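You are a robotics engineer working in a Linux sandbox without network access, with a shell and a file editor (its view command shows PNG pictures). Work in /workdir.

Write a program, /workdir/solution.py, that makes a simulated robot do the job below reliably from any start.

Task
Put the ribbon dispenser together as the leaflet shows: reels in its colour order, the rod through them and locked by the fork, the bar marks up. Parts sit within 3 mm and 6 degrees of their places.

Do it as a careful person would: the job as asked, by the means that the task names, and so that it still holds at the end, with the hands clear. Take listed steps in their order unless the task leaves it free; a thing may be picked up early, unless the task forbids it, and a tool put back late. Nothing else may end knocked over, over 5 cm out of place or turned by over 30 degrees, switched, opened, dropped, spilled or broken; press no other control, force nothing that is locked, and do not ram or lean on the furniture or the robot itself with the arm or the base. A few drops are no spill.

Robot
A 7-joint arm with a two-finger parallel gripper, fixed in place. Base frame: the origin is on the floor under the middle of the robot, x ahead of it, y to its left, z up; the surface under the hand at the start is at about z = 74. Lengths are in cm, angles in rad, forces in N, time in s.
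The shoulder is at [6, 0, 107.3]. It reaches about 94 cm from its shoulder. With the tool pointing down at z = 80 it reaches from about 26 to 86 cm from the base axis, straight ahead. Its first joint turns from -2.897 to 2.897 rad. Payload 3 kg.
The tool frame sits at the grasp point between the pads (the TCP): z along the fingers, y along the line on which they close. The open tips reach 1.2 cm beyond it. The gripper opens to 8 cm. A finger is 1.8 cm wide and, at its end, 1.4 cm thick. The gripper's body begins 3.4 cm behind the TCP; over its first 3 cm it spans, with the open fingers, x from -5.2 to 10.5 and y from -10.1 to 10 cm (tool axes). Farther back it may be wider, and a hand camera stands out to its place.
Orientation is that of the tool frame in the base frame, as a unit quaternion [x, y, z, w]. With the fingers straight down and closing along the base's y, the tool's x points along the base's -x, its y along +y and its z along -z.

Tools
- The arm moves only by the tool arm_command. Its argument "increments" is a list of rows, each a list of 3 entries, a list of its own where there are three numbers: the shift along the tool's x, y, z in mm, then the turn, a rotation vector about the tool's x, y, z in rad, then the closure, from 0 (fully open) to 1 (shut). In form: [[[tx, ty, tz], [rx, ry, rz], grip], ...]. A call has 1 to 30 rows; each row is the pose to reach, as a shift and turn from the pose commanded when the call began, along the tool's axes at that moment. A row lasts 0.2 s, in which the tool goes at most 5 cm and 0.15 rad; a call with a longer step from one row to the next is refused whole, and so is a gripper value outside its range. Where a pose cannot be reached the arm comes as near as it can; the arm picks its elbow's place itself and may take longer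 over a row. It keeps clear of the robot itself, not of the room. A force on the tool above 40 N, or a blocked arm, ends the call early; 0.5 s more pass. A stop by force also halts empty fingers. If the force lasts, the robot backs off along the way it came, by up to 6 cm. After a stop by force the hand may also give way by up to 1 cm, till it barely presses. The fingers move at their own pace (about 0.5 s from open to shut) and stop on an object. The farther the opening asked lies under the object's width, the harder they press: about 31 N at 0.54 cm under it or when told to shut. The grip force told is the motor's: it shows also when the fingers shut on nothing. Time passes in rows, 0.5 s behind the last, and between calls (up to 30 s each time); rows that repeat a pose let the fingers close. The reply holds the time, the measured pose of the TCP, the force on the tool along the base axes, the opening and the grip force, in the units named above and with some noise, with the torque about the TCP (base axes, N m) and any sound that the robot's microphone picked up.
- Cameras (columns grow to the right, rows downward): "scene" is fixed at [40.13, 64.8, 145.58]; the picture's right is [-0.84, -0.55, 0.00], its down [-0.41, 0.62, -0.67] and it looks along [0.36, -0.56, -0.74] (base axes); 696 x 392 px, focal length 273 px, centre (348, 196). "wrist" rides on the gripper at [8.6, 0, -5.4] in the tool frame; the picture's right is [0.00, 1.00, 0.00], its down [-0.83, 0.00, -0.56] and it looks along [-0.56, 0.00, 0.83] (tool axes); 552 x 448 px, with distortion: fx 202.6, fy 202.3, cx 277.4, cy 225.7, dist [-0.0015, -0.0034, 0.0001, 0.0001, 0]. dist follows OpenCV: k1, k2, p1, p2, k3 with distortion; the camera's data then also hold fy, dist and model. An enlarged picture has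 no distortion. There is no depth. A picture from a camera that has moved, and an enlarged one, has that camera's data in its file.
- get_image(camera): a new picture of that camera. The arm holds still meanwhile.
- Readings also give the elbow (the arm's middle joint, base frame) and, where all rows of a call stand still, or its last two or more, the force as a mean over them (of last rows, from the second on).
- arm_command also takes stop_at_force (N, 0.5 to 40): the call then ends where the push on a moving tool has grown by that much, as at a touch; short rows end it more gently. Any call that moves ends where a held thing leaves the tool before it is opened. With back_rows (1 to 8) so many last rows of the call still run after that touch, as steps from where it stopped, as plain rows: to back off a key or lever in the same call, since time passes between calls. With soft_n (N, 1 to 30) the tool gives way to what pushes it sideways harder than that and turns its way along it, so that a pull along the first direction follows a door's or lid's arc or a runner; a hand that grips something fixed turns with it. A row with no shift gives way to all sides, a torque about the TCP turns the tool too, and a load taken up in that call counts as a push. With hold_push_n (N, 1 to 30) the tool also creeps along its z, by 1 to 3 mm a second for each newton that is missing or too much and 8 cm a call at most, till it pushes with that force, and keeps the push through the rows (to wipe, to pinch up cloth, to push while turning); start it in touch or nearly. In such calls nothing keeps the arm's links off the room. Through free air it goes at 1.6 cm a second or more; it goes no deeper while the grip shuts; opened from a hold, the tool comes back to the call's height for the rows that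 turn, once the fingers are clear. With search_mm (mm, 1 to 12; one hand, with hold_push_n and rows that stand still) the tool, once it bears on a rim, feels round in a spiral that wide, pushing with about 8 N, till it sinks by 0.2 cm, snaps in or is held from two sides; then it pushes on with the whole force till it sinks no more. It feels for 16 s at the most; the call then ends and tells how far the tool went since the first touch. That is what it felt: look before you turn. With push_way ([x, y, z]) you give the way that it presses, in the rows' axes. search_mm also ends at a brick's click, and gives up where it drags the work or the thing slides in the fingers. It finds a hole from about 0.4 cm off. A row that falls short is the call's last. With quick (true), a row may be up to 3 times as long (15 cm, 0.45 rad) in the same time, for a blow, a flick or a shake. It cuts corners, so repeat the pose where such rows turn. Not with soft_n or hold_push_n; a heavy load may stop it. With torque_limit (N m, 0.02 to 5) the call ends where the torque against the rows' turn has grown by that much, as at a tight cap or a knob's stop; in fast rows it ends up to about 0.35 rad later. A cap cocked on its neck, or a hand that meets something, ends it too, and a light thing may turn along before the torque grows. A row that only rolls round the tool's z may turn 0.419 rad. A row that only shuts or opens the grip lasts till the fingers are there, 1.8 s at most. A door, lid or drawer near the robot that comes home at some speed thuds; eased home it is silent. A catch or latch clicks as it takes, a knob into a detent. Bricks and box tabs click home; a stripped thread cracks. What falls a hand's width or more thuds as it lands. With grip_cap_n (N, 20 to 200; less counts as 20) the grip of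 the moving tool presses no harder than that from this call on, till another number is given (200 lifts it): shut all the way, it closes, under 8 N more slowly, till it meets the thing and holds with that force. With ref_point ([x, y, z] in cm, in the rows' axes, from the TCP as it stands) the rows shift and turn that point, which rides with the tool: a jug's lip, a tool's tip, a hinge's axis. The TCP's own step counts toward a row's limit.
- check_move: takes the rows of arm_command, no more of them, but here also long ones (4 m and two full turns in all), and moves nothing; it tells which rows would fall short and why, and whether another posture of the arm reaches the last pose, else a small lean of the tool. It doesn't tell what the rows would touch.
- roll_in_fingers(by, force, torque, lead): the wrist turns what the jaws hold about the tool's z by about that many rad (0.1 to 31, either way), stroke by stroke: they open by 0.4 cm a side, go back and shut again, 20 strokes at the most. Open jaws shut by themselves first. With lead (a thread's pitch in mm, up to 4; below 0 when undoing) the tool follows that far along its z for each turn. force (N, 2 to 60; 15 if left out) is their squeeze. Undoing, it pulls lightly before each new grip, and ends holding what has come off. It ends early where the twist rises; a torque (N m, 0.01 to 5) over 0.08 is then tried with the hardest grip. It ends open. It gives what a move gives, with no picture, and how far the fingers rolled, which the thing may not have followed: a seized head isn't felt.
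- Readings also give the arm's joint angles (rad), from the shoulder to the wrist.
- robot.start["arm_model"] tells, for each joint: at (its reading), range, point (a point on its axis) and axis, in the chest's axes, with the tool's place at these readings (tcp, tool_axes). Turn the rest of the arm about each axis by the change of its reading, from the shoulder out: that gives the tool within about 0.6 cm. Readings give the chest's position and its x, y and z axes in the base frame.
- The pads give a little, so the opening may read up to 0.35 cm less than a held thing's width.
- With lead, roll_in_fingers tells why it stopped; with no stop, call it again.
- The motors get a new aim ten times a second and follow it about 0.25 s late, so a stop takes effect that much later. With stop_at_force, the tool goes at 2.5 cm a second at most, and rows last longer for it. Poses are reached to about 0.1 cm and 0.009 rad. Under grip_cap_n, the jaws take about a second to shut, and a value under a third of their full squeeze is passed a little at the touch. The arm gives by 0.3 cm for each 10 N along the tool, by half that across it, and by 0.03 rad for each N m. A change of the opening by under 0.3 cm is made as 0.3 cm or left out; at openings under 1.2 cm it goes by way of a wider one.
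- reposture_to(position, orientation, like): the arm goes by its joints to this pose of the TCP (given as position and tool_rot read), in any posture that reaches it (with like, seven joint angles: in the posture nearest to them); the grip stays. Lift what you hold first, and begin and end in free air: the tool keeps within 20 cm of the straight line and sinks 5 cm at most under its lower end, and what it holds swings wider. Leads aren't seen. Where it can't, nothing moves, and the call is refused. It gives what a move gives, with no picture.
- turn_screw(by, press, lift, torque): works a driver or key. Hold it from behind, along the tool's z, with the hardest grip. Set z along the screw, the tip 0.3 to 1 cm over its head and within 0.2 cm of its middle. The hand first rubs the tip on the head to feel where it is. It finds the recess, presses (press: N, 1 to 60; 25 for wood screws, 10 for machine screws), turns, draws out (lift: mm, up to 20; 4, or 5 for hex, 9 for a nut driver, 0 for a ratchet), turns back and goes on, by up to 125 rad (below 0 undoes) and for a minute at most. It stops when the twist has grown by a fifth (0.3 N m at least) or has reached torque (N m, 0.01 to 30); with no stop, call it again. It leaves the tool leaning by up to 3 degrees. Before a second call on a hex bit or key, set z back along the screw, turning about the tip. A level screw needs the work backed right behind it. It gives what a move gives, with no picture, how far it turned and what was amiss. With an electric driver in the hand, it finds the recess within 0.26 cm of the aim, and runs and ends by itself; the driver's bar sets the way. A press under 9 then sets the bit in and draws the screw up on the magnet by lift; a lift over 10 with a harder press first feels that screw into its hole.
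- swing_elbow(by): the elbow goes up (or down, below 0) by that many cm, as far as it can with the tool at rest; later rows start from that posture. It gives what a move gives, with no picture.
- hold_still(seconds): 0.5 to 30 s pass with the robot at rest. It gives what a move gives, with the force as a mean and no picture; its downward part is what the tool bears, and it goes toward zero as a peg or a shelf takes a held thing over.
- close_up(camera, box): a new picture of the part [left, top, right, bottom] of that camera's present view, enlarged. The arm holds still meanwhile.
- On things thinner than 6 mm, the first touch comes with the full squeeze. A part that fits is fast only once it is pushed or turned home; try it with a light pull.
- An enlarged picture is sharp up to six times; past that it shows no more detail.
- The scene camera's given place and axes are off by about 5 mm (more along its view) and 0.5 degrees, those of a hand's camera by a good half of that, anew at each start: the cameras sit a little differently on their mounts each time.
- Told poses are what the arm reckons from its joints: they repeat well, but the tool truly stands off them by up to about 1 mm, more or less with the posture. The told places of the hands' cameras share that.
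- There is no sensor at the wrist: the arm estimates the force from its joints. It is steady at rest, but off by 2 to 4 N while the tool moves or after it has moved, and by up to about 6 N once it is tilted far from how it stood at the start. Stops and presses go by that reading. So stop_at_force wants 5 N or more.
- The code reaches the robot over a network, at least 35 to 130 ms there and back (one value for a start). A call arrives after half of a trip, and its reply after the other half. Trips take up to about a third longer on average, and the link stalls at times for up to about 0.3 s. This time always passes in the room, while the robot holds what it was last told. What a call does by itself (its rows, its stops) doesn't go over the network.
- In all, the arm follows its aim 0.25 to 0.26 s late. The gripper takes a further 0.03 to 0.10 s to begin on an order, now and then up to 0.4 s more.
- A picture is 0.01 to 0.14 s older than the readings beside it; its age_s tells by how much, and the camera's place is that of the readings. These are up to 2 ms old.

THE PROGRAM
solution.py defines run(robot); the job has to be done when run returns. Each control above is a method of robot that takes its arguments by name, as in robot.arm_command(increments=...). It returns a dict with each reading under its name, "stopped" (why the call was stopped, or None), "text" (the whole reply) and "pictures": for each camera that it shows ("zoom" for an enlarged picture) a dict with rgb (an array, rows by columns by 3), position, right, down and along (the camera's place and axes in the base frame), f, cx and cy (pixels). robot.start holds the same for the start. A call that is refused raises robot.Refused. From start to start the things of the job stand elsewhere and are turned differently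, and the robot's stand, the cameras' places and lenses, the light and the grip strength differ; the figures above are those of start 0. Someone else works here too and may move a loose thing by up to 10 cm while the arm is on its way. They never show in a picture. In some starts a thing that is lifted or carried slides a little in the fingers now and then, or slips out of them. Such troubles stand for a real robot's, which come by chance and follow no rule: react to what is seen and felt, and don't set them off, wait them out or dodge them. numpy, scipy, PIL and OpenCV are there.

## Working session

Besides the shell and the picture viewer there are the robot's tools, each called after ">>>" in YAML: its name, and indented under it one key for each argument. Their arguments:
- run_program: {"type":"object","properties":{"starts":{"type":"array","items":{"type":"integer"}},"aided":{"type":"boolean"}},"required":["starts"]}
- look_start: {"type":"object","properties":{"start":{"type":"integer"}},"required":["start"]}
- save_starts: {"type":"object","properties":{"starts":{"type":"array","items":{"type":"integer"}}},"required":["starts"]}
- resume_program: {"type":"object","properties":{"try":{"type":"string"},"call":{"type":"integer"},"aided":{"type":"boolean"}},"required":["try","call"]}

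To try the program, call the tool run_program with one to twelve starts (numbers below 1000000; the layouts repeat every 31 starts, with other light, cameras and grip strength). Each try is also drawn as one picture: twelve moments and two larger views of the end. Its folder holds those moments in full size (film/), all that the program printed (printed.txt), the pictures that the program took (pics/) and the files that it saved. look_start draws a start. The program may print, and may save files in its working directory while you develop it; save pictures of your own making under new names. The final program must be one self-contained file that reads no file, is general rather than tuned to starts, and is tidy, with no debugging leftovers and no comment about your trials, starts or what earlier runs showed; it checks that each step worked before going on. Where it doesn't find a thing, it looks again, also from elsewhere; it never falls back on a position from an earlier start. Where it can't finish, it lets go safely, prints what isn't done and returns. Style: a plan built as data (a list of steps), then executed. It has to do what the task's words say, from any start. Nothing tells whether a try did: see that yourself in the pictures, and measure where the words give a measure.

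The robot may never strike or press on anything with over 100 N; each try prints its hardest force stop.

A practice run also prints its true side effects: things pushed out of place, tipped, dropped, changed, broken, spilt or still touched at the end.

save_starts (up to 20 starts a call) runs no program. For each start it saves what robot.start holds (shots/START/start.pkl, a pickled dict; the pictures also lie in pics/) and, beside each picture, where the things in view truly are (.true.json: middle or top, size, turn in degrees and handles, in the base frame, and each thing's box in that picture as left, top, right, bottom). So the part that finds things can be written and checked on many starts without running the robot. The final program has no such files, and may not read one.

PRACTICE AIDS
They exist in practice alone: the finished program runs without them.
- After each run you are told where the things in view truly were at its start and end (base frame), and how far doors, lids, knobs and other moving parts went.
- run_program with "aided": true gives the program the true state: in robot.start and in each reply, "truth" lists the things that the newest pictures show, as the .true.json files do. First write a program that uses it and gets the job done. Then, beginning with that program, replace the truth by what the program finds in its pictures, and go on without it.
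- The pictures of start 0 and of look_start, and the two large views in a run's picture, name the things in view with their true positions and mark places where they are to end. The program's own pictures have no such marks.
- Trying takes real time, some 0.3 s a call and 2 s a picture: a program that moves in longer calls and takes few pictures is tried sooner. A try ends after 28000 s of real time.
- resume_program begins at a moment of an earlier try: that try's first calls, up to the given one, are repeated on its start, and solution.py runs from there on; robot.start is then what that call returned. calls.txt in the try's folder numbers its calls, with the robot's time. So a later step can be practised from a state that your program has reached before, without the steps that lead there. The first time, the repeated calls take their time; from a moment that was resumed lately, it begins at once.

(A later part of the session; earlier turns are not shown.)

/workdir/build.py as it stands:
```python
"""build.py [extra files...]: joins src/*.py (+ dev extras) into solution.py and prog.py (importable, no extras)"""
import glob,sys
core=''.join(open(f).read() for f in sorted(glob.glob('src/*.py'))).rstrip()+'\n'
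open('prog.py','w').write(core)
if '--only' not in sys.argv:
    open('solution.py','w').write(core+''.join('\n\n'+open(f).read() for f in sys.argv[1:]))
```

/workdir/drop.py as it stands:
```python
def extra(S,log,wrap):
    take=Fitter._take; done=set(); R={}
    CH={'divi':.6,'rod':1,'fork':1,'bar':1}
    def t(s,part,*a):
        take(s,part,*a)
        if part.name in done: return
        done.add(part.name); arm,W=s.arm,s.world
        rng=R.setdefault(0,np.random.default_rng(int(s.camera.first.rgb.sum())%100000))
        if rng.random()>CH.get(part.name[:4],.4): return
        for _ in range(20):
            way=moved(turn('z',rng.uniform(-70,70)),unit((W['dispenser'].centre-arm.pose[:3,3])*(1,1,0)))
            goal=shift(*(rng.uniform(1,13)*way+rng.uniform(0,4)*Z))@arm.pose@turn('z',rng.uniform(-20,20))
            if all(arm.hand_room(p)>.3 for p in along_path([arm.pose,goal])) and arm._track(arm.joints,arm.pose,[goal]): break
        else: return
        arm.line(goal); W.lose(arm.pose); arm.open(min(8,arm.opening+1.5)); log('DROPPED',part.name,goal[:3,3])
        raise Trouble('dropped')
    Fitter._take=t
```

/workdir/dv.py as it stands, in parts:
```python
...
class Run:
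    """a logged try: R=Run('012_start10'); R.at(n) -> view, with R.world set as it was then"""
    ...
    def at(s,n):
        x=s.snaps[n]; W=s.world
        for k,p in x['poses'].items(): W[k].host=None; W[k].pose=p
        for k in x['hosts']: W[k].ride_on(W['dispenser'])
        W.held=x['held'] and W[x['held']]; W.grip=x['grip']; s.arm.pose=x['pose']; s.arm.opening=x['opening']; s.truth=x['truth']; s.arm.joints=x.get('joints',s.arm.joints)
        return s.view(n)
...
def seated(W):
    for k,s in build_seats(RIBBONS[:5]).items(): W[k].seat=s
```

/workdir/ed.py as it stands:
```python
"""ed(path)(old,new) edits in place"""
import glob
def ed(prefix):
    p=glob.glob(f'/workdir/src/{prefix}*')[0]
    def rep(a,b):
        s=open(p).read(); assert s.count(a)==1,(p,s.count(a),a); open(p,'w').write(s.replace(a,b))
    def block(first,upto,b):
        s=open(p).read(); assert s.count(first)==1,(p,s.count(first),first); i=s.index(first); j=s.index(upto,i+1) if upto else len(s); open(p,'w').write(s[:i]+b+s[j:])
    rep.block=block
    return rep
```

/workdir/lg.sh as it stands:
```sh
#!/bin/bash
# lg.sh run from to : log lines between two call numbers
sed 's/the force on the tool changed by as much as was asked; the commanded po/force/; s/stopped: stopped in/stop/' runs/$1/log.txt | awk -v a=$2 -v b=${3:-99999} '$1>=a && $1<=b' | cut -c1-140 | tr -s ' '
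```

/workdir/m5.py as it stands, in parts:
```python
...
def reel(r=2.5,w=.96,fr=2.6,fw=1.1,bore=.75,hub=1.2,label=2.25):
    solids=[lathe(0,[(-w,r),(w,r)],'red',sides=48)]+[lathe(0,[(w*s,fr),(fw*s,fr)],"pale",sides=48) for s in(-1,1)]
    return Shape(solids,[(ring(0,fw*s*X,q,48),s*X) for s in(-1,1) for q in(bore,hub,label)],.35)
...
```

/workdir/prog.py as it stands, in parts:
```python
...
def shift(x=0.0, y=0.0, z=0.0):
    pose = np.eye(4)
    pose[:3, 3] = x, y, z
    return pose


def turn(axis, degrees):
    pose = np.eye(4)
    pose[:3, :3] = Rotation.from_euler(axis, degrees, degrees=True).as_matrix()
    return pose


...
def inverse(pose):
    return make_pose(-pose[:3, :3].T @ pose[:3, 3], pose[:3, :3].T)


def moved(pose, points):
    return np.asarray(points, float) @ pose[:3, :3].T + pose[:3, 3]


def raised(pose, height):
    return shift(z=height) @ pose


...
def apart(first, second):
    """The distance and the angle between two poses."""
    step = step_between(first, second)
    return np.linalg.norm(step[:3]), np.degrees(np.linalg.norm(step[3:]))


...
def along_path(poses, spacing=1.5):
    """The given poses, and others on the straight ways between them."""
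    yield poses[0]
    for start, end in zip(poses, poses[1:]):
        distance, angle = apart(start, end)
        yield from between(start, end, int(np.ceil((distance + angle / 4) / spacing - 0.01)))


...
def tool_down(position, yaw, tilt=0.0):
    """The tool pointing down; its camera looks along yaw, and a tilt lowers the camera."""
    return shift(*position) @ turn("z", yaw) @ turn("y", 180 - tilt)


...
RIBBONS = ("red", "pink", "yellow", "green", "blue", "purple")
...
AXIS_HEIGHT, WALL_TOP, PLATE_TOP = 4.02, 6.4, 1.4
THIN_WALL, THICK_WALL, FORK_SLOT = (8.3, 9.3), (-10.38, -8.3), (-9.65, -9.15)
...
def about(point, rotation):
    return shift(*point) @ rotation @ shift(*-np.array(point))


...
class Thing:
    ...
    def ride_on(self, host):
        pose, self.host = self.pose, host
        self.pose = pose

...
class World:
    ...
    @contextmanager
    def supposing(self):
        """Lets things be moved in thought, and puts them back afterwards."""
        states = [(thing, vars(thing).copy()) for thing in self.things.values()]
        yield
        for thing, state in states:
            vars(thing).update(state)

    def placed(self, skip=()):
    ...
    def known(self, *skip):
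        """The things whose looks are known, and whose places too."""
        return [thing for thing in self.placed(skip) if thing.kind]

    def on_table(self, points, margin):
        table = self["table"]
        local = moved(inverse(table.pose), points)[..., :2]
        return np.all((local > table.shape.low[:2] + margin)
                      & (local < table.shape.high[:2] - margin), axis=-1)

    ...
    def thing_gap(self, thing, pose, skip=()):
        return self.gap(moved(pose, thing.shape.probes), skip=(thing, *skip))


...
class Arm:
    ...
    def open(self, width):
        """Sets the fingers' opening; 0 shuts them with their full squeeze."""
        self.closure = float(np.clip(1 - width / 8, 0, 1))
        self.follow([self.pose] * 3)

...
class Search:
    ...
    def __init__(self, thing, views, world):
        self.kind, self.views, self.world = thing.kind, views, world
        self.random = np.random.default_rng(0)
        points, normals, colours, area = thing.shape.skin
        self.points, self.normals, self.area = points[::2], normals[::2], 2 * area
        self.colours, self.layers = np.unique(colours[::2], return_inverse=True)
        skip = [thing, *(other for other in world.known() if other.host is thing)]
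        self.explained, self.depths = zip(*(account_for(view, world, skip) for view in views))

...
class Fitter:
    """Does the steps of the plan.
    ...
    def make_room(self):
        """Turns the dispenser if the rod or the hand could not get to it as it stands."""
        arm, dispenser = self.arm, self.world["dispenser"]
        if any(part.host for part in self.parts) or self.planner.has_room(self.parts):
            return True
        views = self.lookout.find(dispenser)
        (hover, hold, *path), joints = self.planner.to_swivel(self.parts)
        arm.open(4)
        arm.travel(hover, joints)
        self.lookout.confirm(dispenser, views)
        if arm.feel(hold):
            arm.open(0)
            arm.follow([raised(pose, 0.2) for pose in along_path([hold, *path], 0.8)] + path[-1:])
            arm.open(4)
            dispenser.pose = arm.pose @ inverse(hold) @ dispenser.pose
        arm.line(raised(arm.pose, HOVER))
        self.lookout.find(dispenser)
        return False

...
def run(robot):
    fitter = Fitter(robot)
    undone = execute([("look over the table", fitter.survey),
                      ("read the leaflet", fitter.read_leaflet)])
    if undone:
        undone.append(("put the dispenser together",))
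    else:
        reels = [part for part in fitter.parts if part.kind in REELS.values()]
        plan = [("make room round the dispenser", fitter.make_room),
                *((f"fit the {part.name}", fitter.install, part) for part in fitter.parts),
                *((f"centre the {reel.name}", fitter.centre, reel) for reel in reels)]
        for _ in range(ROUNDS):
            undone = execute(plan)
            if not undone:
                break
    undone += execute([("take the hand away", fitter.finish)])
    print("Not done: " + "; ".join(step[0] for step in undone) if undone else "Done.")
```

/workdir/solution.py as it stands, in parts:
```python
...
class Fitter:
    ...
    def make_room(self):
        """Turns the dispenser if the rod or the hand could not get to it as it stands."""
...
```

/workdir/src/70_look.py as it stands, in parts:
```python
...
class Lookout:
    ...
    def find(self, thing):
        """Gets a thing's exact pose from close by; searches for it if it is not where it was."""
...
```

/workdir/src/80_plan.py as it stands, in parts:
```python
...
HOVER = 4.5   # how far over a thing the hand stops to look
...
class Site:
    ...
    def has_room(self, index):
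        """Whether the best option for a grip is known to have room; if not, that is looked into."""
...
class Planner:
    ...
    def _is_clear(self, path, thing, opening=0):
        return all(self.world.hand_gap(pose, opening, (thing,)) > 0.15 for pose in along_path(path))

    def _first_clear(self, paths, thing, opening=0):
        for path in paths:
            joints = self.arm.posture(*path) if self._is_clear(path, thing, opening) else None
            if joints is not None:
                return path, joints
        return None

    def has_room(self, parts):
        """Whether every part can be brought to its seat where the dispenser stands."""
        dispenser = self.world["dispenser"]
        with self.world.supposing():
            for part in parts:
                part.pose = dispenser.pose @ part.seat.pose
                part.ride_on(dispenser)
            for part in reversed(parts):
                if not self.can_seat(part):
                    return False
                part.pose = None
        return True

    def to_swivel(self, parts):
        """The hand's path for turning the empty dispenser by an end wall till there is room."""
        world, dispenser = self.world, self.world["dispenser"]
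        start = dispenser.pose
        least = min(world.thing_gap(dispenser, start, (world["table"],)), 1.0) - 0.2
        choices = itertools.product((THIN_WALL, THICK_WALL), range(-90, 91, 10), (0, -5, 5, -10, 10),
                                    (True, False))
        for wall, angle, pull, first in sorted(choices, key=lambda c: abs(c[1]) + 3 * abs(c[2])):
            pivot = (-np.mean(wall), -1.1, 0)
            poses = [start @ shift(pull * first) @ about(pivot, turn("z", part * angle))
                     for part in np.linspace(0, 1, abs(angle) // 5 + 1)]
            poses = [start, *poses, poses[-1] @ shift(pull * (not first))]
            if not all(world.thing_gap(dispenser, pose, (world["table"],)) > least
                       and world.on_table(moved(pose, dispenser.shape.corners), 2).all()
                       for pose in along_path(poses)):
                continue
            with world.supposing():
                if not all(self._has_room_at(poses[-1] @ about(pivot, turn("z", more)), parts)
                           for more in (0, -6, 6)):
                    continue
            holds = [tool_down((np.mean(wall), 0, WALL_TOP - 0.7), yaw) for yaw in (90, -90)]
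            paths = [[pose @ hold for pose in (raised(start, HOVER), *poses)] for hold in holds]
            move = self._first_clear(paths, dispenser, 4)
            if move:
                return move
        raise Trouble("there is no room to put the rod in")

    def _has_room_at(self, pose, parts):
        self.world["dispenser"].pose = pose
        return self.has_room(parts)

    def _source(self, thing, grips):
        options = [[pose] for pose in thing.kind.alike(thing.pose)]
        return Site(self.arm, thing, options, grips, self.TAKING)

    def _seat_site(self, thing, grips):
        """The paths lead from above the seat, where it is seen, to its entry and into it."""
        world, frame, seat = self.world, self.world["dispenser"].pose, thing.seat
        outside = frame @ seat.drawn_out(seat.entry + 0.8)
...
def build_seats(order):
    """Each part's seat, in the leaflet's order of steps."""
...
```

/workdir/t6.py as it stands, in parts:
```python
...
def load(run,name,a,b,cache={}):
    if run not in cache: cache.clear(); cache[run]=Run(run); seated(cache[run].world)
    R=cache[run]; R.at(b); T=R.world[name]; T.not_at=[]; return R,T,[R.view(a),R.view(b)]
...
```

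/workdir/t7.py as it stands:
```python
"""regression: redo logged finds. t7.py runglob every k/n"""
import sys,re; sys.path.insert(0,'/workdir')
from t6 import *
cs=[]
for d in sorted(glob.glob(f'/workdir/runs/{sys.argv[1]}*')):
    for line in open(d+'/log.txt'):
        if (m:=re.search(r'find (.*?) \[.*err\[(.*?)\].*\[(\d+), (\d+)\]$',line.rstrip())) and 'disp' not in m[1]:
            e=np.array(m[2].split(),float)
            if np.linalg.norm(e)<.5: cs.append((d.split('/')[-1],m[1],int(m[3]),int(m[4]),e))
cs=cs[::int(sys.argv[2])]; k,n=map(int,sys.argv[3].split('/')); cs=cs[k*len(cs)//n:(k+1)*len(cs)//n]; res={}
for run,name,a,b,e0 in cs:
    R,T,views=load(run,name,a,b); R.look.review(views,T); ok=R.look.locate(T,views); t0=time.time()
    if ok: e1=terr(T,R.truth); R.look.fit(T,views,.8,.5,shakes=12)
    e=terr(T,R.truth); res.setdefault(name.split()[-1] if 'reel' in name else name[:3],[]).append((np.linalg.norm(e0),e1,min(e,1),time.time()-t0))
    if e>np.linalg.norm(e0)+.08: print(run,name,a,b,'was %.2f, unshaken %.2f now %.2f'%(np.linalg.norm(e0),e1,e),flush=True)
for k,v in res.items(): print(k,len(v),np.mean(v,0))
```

View /tmp/a.png

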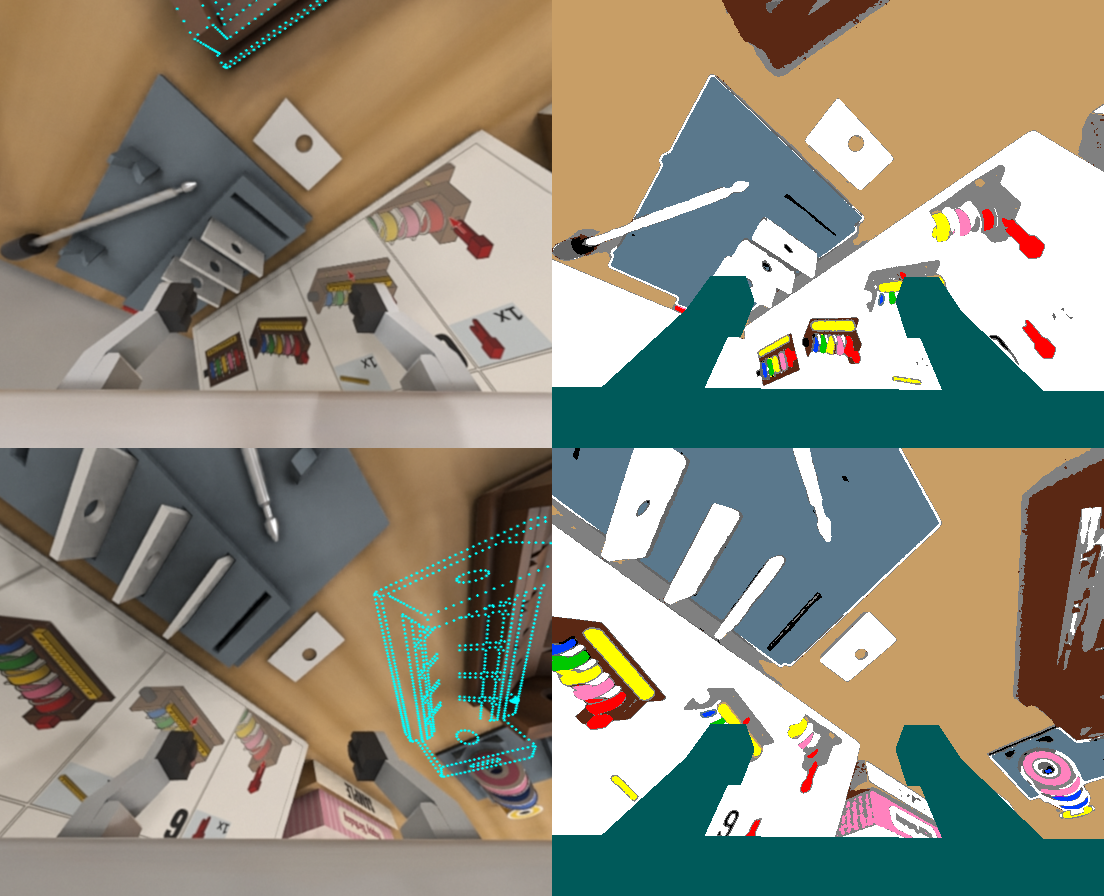

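```bash
cd /workdir && ./lg.sh 020_start0 0 75 | head -32; python3 - <<'EOF'
import pickle,glob,numpy as np
# when does a part that is not held jump in the truth?
for d in sorted(glob.glob('/workdir/runs/01[5-9]_*')+glob.glob('/workdir/runs/020_*')):
    try: S=pickle.load(open(d+'/snaps.pkl','rb'))['snaps']
    except Exception: continue
    log=open(d+'/log.txt').read().splitlines(); last={}; out=[]
    acts=[(int(l.split()[0]),l[11:].strip()) for l in log if l[:4].strip().isdigit()]
    for s in S:
        for t in s['truth']:
            if t['name'] in('ribbon reel','reel divider'): continue
            c=np.array(t['centre']); p=last.get(t['name'])
            if p is not None and np.linalg.norm(c-p[1])>2 and abs(c[2]-p[1][2])<.3 or p is not None and 2<np.linalg.norm(c-p[1])<11:
                key={'ribbon dispenser':'make_room','locking fork':'fork','measuring bar':'bar','reel rod':'rod'}.get(t['name'],'?')
                touched=any(('INSTALL '+key in a or a==key) and any(('take' in b or '_slide' in b or key=='make_room') for m,b in acts if n<=m<=s['n'] and m<n+14 and m>=p[0]-12) for n,a in acts if p[0]-14<=n<=s['n'])
                if not touched: out.append('%s %d-%d %.0fcm'%(t['name'][-6:],p[0],s['n'],np.linalg.norm(c-p[1])))
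            last[t['name']]=(s['n'],c)
    if out: print(d[-11:],out[:4])
EOF
```

```text
 0 0 survey
 6 7 stock, missing []
 10 18 find dispenser [63.99 14.72 77.19] err[ 0.09 -0.18 -0.01] q0.17(e0.43)/1 [8, 10]
 18 30 calibrated [ 0.23 0.05 -0.18 0.06 -0.05 -0.25] table 73.97
 18 30 stock, missing []
 21 63 order ['red', 'pink', 'yellow', 'green', 'blue']
 21 63 make_room
 21 63 INSTALL divider 1
 25 70 find divider 1 [75.69 -3. 76.84] err[-0.01 -0. 0.04] q0.21(e0.48)/4 [23, 25]
 25 70 take w6.70 c0.0 0/1 r0.65
 28 76 confirm [75.71 -3.01 76.81] err[ 0.01 -0.01 0.01] q0.68(e0.86)
 32 85 took 6.63
 34 87 DROPPED divider 1 [74.51 -0.01 82.87]
 34 87 !! install dropped
 34 87 INSTALL divider 1
 38 92 not located dispenser q0.02(e0.18)/2 in [36, 38]
 42 100 find divider 1 [73.83 3.49 74.17] err[ 0.03 -0.01 -0.03] q0.54(e0.77)/2 [40, 42]
 42 100 !! _inspect the dispenser is no longer where it was
 42 100 INSTALL divider 1
 48 106 stock, missing []
 52 117 find dispenser [56.11 14.33 77.17] err[ 0.11 0.03 -0.03] q0.05(e0.38)/2 [50, 52]
 56 123 find divider 1 [73.85 3.47 74.17] err[ 0.05 -0.03 -0.03] q0.41(e0.65)/1 [54, 56]
 56 123 take w6.70 c2.8 -50/-0 r0.11
 59 128 confirm [73.86 3.46 74.17] err[ 0.06 -0.04 -0.03] q0.72(e0.93)
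 63 136 took 6.54
 63 136 set down 40/0 r0.45 [39.37 37.5 77.31]
 68 147 stop row 13: force [39.48, 37.53, 77.36] [1.8, -0.5, -0.5]
 70 150 INSTALL divider 1
 74 156 find divider 1 [38.34 38.16 75.97] err[ 0.04 -0.04 -0.03] q0.57(e0.78)/1 [72, 74]
 74 156 take w6.70 c0.0 0/-0 r0.65
/015_start0 ['el rod 322-330 18cm', 'el rod 335-341 3cm', 'penser 378-388 8cm', 'n reel 378-388 3cm']
/015_start1 ['el rod 302-310 18cm', 'el rod 315-321 3cm', 'g fork 414-423 4cm']
015_start10 ['el rod 282-290 18cm', 'el rod 295-301 3cm', 'g fork 320-327 4cm', 'ng bar 344-346 6cm']
/015_start3 ['el rod 372-380 16cm', 'el rod 385-391 5cm', 'g fork 428-436 4cm', 'ng bar 453-455 6cm']
/015_start4 ['el rod 311-319 18cm', 'el rod 324-330 3cm', 'g fork 370-388 5cm', 'ng bar 405-407 6cm']
/015_start6 ['el rod 333-341 18cm', 'el rod 346-352 3cm', 'penser 357-367 10cm', 'g fork 357-367 3cm']
/015_start7 ['el rod 419-427 18cm', 'el rod 432-438 3cm', 'g fork 476-486 4cm']
016_start11 ['el rod 301-309 18cm', 'el rod 314-320 3cm', 'g fork 364-376 4cm']
016_start13 ['el rod 303-311 18cm', 'el rod 316-322 3cm', 'ng bar 352-354 7cm', 'ng bar 358-364 8cm']
016_start14 ['el rod 282-290 18cm', 'el rod 295-301 3cm', 'g fork 328-334 8cm', 'g fork 350-356 3cm']
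016_start15 ['el rod 284-292 18cm', 'el rod 297-303 3cm', 'g fork 353-361 4cm', 'ng bar 378-380 6cm']
016_start16 ['g fork 299-305 5cm', 'el rod 307-315 14cm', 'el rod 320-326 7cm', 'g fork 354-365 5cm']
016_start17 ['el rod 320-328 18cm', 'el rod 333-339 3cm', 'g fork 360-367 4cm']
016_start18 ['el rod 394-402 13cm', 'el rod 407-413 8cm', 'g fork 578-588 4cm']
016_start19 ['el rod 322-330 13cm', 'el rod 335-341 8cm', 'g fork 402-411 4cm', 'ng bar 428-430 6cm']
/016_start2 ['el rod 389-397 13cm', 'el rod 402-408 7cm', 'g fork 449-459 4cm']
/016_start5 ['el rod 347-355 18cm', 'el rod 360-366 3cm', 'g fork 470-478 4cm', 'ng bar 551-553 6cm']
/016_start8 ['el rod 318-326 18cm', 'el rod 331-337 3cm', 'g fork 356-363 4cm']
/016_start9 ['el rod 331-339 18cm', 'el rod 344-350 3cm', 'g fork 391-403 5cm']
019_start31 ['el rod 324-332 18cm', 'el rod 337-343 3cm', 'g fork 393-402 4cm', 'ng bar 419-421 6cm']
019_start32 ['el rod 305-313 18cm', 'el rod 318-324 3cm', 'g fork 384-386 2cm', 'g fork 386-395 4cm']
019_start34 ['el rod 316-324 18cm', 'el rod 329-335 3cm', 'g fork 386-395 4cm', 'ng bar 413-415 6cm']
019_start35 ['el rod 305-313 18cm', 'el rod 318-324 3cm', 'g fork 361-363 2cm', 'g fork 363-373 4cm']
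019_start37 ['el rod 298-306 18cm', 'el rod 311-317 3cm', 'ng bar 328-334 2cm', ' board 328-334 6cm']
019_start38 ['el rod 317-325 18cm', 'el rod 330-336 3cm', 'g fork 354-362 4cm', 'g fork 377-385 4cm']
019_start41 ['el rod 286-294 18cm', 'el rod 299-305 3cm', 'g fork 324-331 4cm', 'ng bar 348-350 6cm']
019_start43 ['el rod 328-336 18cm', 'el rod 341-347 3cm', 'g fork 368-376 4cm', 'ng bar 393-395 6cm']
019_start46 ['el rod 289-297 13cm', 'el rod 302-308 8cm', 'g fork 365-374 4cm', 'ng bar 391-393 6cm']
019_start47 ['el rod 278-286 18cm', 'el rod 291-297 3cm', 'g fork 341-350 4cm', 'ng bar 367-369 6cm']
019_start50 ['el rod 364-372 14cm', 'el rod 377-383 8cm', 'g fork 426-435 4cm', 'ng bar 452-454 6cm']
/020_start0 ['penser 36-38 8cm', 'el rod 504-512 18cm', 'el rod 517-523 3cm', 'g fork 595-604 4cm']
020_start10 ['el rod 466-474 18cm', 'el rod 479-485 3cm', 'g fork 518-525 4cm', 'ng bar 557-559 6cm']
020_start18 ['el rod 576-584 18cm', 'el rod 590-597 3cm', 'g fork 662-671 4cm', 'ng bar 702-704 6cm']
/020_start2 ['el rod 564-572 16cm', 'el rod 577-583 5cm', 'g fork 647-656 4cm']
/020_start4 ['el rod 413-421 18cm', 'el rod 427-433 3cm', 'g fork 483-491 4cm', 'ng bar 523-525 6cm']
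/020_start5 ['el rod 1871-1878 3cm', 'g fork 1939-1947 4cm', 'ng bar 1979-1981 6cm']
/020_start6 ['el rod 762-770 18cm', 'el rod 775-781 3cm', 'g fork 809-819 4cm', 'g fork 856-864 5cm']
/020_start7 ['el rod 493-501 18cm', 'el rod 506-512 3cm', 'g fork 544-552 4cm', 'ng bar 583-585 6cm']
/020_start8 ['el rod 536-547 18cm', 'el rod 552-558 3cm', 'ng bar 593-600 13cm', 'g fork 602-611 4cm']
/020_start9 ['el rod 504-512 18cm', 'el rod 517-523 3cm', 'g fork 582-591 4cm', 'ng bar 665-667 6cm']
```

```bash
cd /workdir && cat > /tmp/e3.py <<'EOF'
import sys; sys.path.insert(0,'/workdir')
from ed import ed
r=ed('80')
r.block('    def to_swivel(self, parts):','    def _source(self','''    def to_swivel(self, parts):
        """The hand's path for turning the dispenser by an end wall till there is room, or None."""
        dispenser = self.world["dispenser"]
        start = dispenser.pose
        choices = itertools.product((THIN_WALL, THICK_WALL), range(-90, 91, 10),
                                    (0, -5, 5, -10, 10), (True, False))
        for wall, angle, pull, first in sorted(choices, key=lambda c: abs(c[1]) + 3 * abs(c[2])):
            pivot = (-np.mean(wall), -1.1, 0)
            poses = [start @ shift(pull * first) @ about(pivot, turn("z", part * angle))
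                     for part in np.linspace(0, 1, abs(angle) // 5 + 1)]
            poses = [start, *poses, poses[-1] @ shift(pull * (not first))]
            if not self._can_drag(poses) or not all(
                    self._has_room_at(poses[-1] @ about(pivot, turn("z", more)), parts)
                    for more in (0, -6, 6)):
                continue
            holds = [tool_down((np.mean(wall), aside, WALL_TOP + height), yaw)
                     for aside, height in ((0, -0.7), (3.3, 0.3), (-3.3, 0.3)) for yaw in (90, -90)]
            paths = [[pose @ hold for pose in (raised(start, HOVER), *poses)] for hold in holds]
            paths = [path for path in paths if self._is_clear(path[:2], dispenser, 4)]
            with self.world.without(*self.world.riders(dispenser)):
                if move := self._first_clear(paths, dispenser, 4):
                    return move
        return None

    def _can_drag(self, poses):
        world, dispenser = self.world, self.world["dispenser"]
        skip = world["table"], *world.riders(dispenser)
        least = min(world.thing_gap(dispenser, poses[0], skip), 1.0) - 0.2
        return all(world.thing_gap(dispenser, pose, skip) > least
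                   and world.on_table(moved(pose, dispenser.shape.corners), 2).all()
                   for pose in along_path(poses))

    def _has_room_at(self, pose, parts):
        with self.world.without():
            self.world["dispenser"].pose = pose
            return self.has_room(parts)

''')
r('        with self.world.supposing():\n            for part in parts:','        with self.world.supposing():\n            for part in parts:')
s=open('/workdir/src/80_plan.py').read().replace('self.world.without(*self.world.riders(dispenser))','self.world.supposing(gone=self.world.riders(dispenser))').replace('self.world.without()','self.world.supposing()')
open('/workdir/src/80_plan.py','w').write(s)
r=ed('30')
r('''    def supposing(self):
        """Lets things be moved in thought, and puts them back afterwards."""
        states = [(thing, vars(thing).copy()) for thing in self.things.values()]
        yield
        for thing, state in states:
            vars(thing).update(state)
''','''    def supposing(self, gone=()):
        """Lets things be taken away or moved in thought, and puts them back afterwards."""
        states = [(thing, vars(thing).copy()) for thing in self.things.values()]
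        for thing in gone:
            thing.pose = None
        try:
            yield
        finally:
            for thing, state in states:
                vars(thing).update(state)

    def riders(self, host):
        return [thing for thing in self.things.values() if thing.host is host]
''')
r=ed('60')
r('''        skip = [thing, *(other for other in world.known() if other.host is thing)]
''','''        skip = [thing, *world.riders(thing)]
''')
r=ed('90')
r.block('        if any(part.host for part in self.parts) or','        arm.open(4)\n        arm.travel','''        parts = [part for part in self.parts if part.host is None]
        if dispenser.pose is not None and self.planner.has_room(parts):
            return True
        views = self.lookout.find(dispenser)
        move = self.planner.to_swivel(parts)
        if move is None:
            print("The dispenser can't be turned to a better place; going on as it stands.")
            return True
        (hover, hold, *path), joints = move
''')
r('''        plan = [("make room round the dispenser", fitter.make_room),
                *((f"fit the {part.name}", fitter.install, part) for part in fitter.parts),
                *((f"centre the {reel.name}", fitter.centre, reel) for reel in reels)]
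''','''        fitting = [(f"fit the {part.name}", fitter.install, part) for part in fitter.parts]
        plan = [("make room round the dispenser", fitter.make_room), *fitting[:-3],
                ("make room for the rod", fitter.make_room), *fitting[-3:],
                *((f"centre the {reel.name}", fitter.centre, reel) for reel in reels)]
''')
open('/workdir/late.py','w').write('''_extra0=globals().get('extra')
def extra(S,log,wrap):
    if _extra0: _extra0(S,log,wrap)
    mr=Fitter.make_room
    Fitter.make_room=lambda s: mr(s) if any(p.host for p in s.parts) else True
''')
EOF
python3 /tmp/e3.py && python3 build.py --only && cat > /tmp/t1.py <<'EOF'
import sys; sys.path.insert(0,'/workdir')
from dv import *
for run in ('020_start2','020_start3','020_start5','020_start8','020_start9','020_start18'):
    R=Run(run); W=R.world; seated(W); R.at([n for n in R.snaps if n>=20][0]); D=W['dispenser']
    parts=[W[k] for k in build_seats(RIBBONS[:5])]
    t=time.time(); a=R.planner.has_room(parts); m=R.planner.to_swivel(parts); t1=time.time()-t
    for p in parts[:9]: p.pose=D.pose@p.seat.pose; p.ride_on(D)
    t=time.time(); b=R.planner.has_room(parts[9:]); m2=R.planner.to_swivel(parts[9:])
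    f=lambda m:m and ((inverse(D.pose)@m[0][1])[:3,3],np.round(apart(m[0][1],m[0][-1])))
    print(run,a,f(m),'%.0fs'%t1,'|',b,f(m2),'%.0fs'%(time.time()-t))
EOF
python3 /tmp/t1.py
```

```text
020_start2 False (array([8.8, 0. , 5.7]), array([12., 20.])) 50s | False (array([-9.34,  3.3 ,  6.7 ]), array([10., 20.])) 48s
020_start3 False (array([-9.34,  0.  ,  5.7 ]), array([5., 0.])) 27s | False (array([-9.34,  3.3 ,  6.7 ]), array([5., 0.])) 24s
020_start5 False (array([8.8, 0. , 5.7]), array([5., 0.])) 23s | False (array([-9.34,  3.3 ,  6.7 ]), array([5., 0.])) 28s
020_start8 False (array([8.8, 0. , 5.7]), array([5., 0.])) 7s | False (array([-9.34,  3.3 ,  6.7 ]), array([5., 0.])) 10s
020_start9 False (array([-9.34, -0.  ,  5.7 ]), array([11., 10.])) 45s | False (array([-9.34,  3.3 ,  6.7 ]), array([10., 10.])) 37s
020_start18 False (array([ 8.8, -0. ,  5.7]), array([5., 0.])) 20s | False (array([-9.34,  3.3 ,  6.7 ]), array([5., 0.])) 24s
```

```bash
cd /workdir && python3 build.py hook.py drop.py late.py && python3 -c "import ast;ast.parse(open('solution.py').read())"
```

```text
(no output)
```

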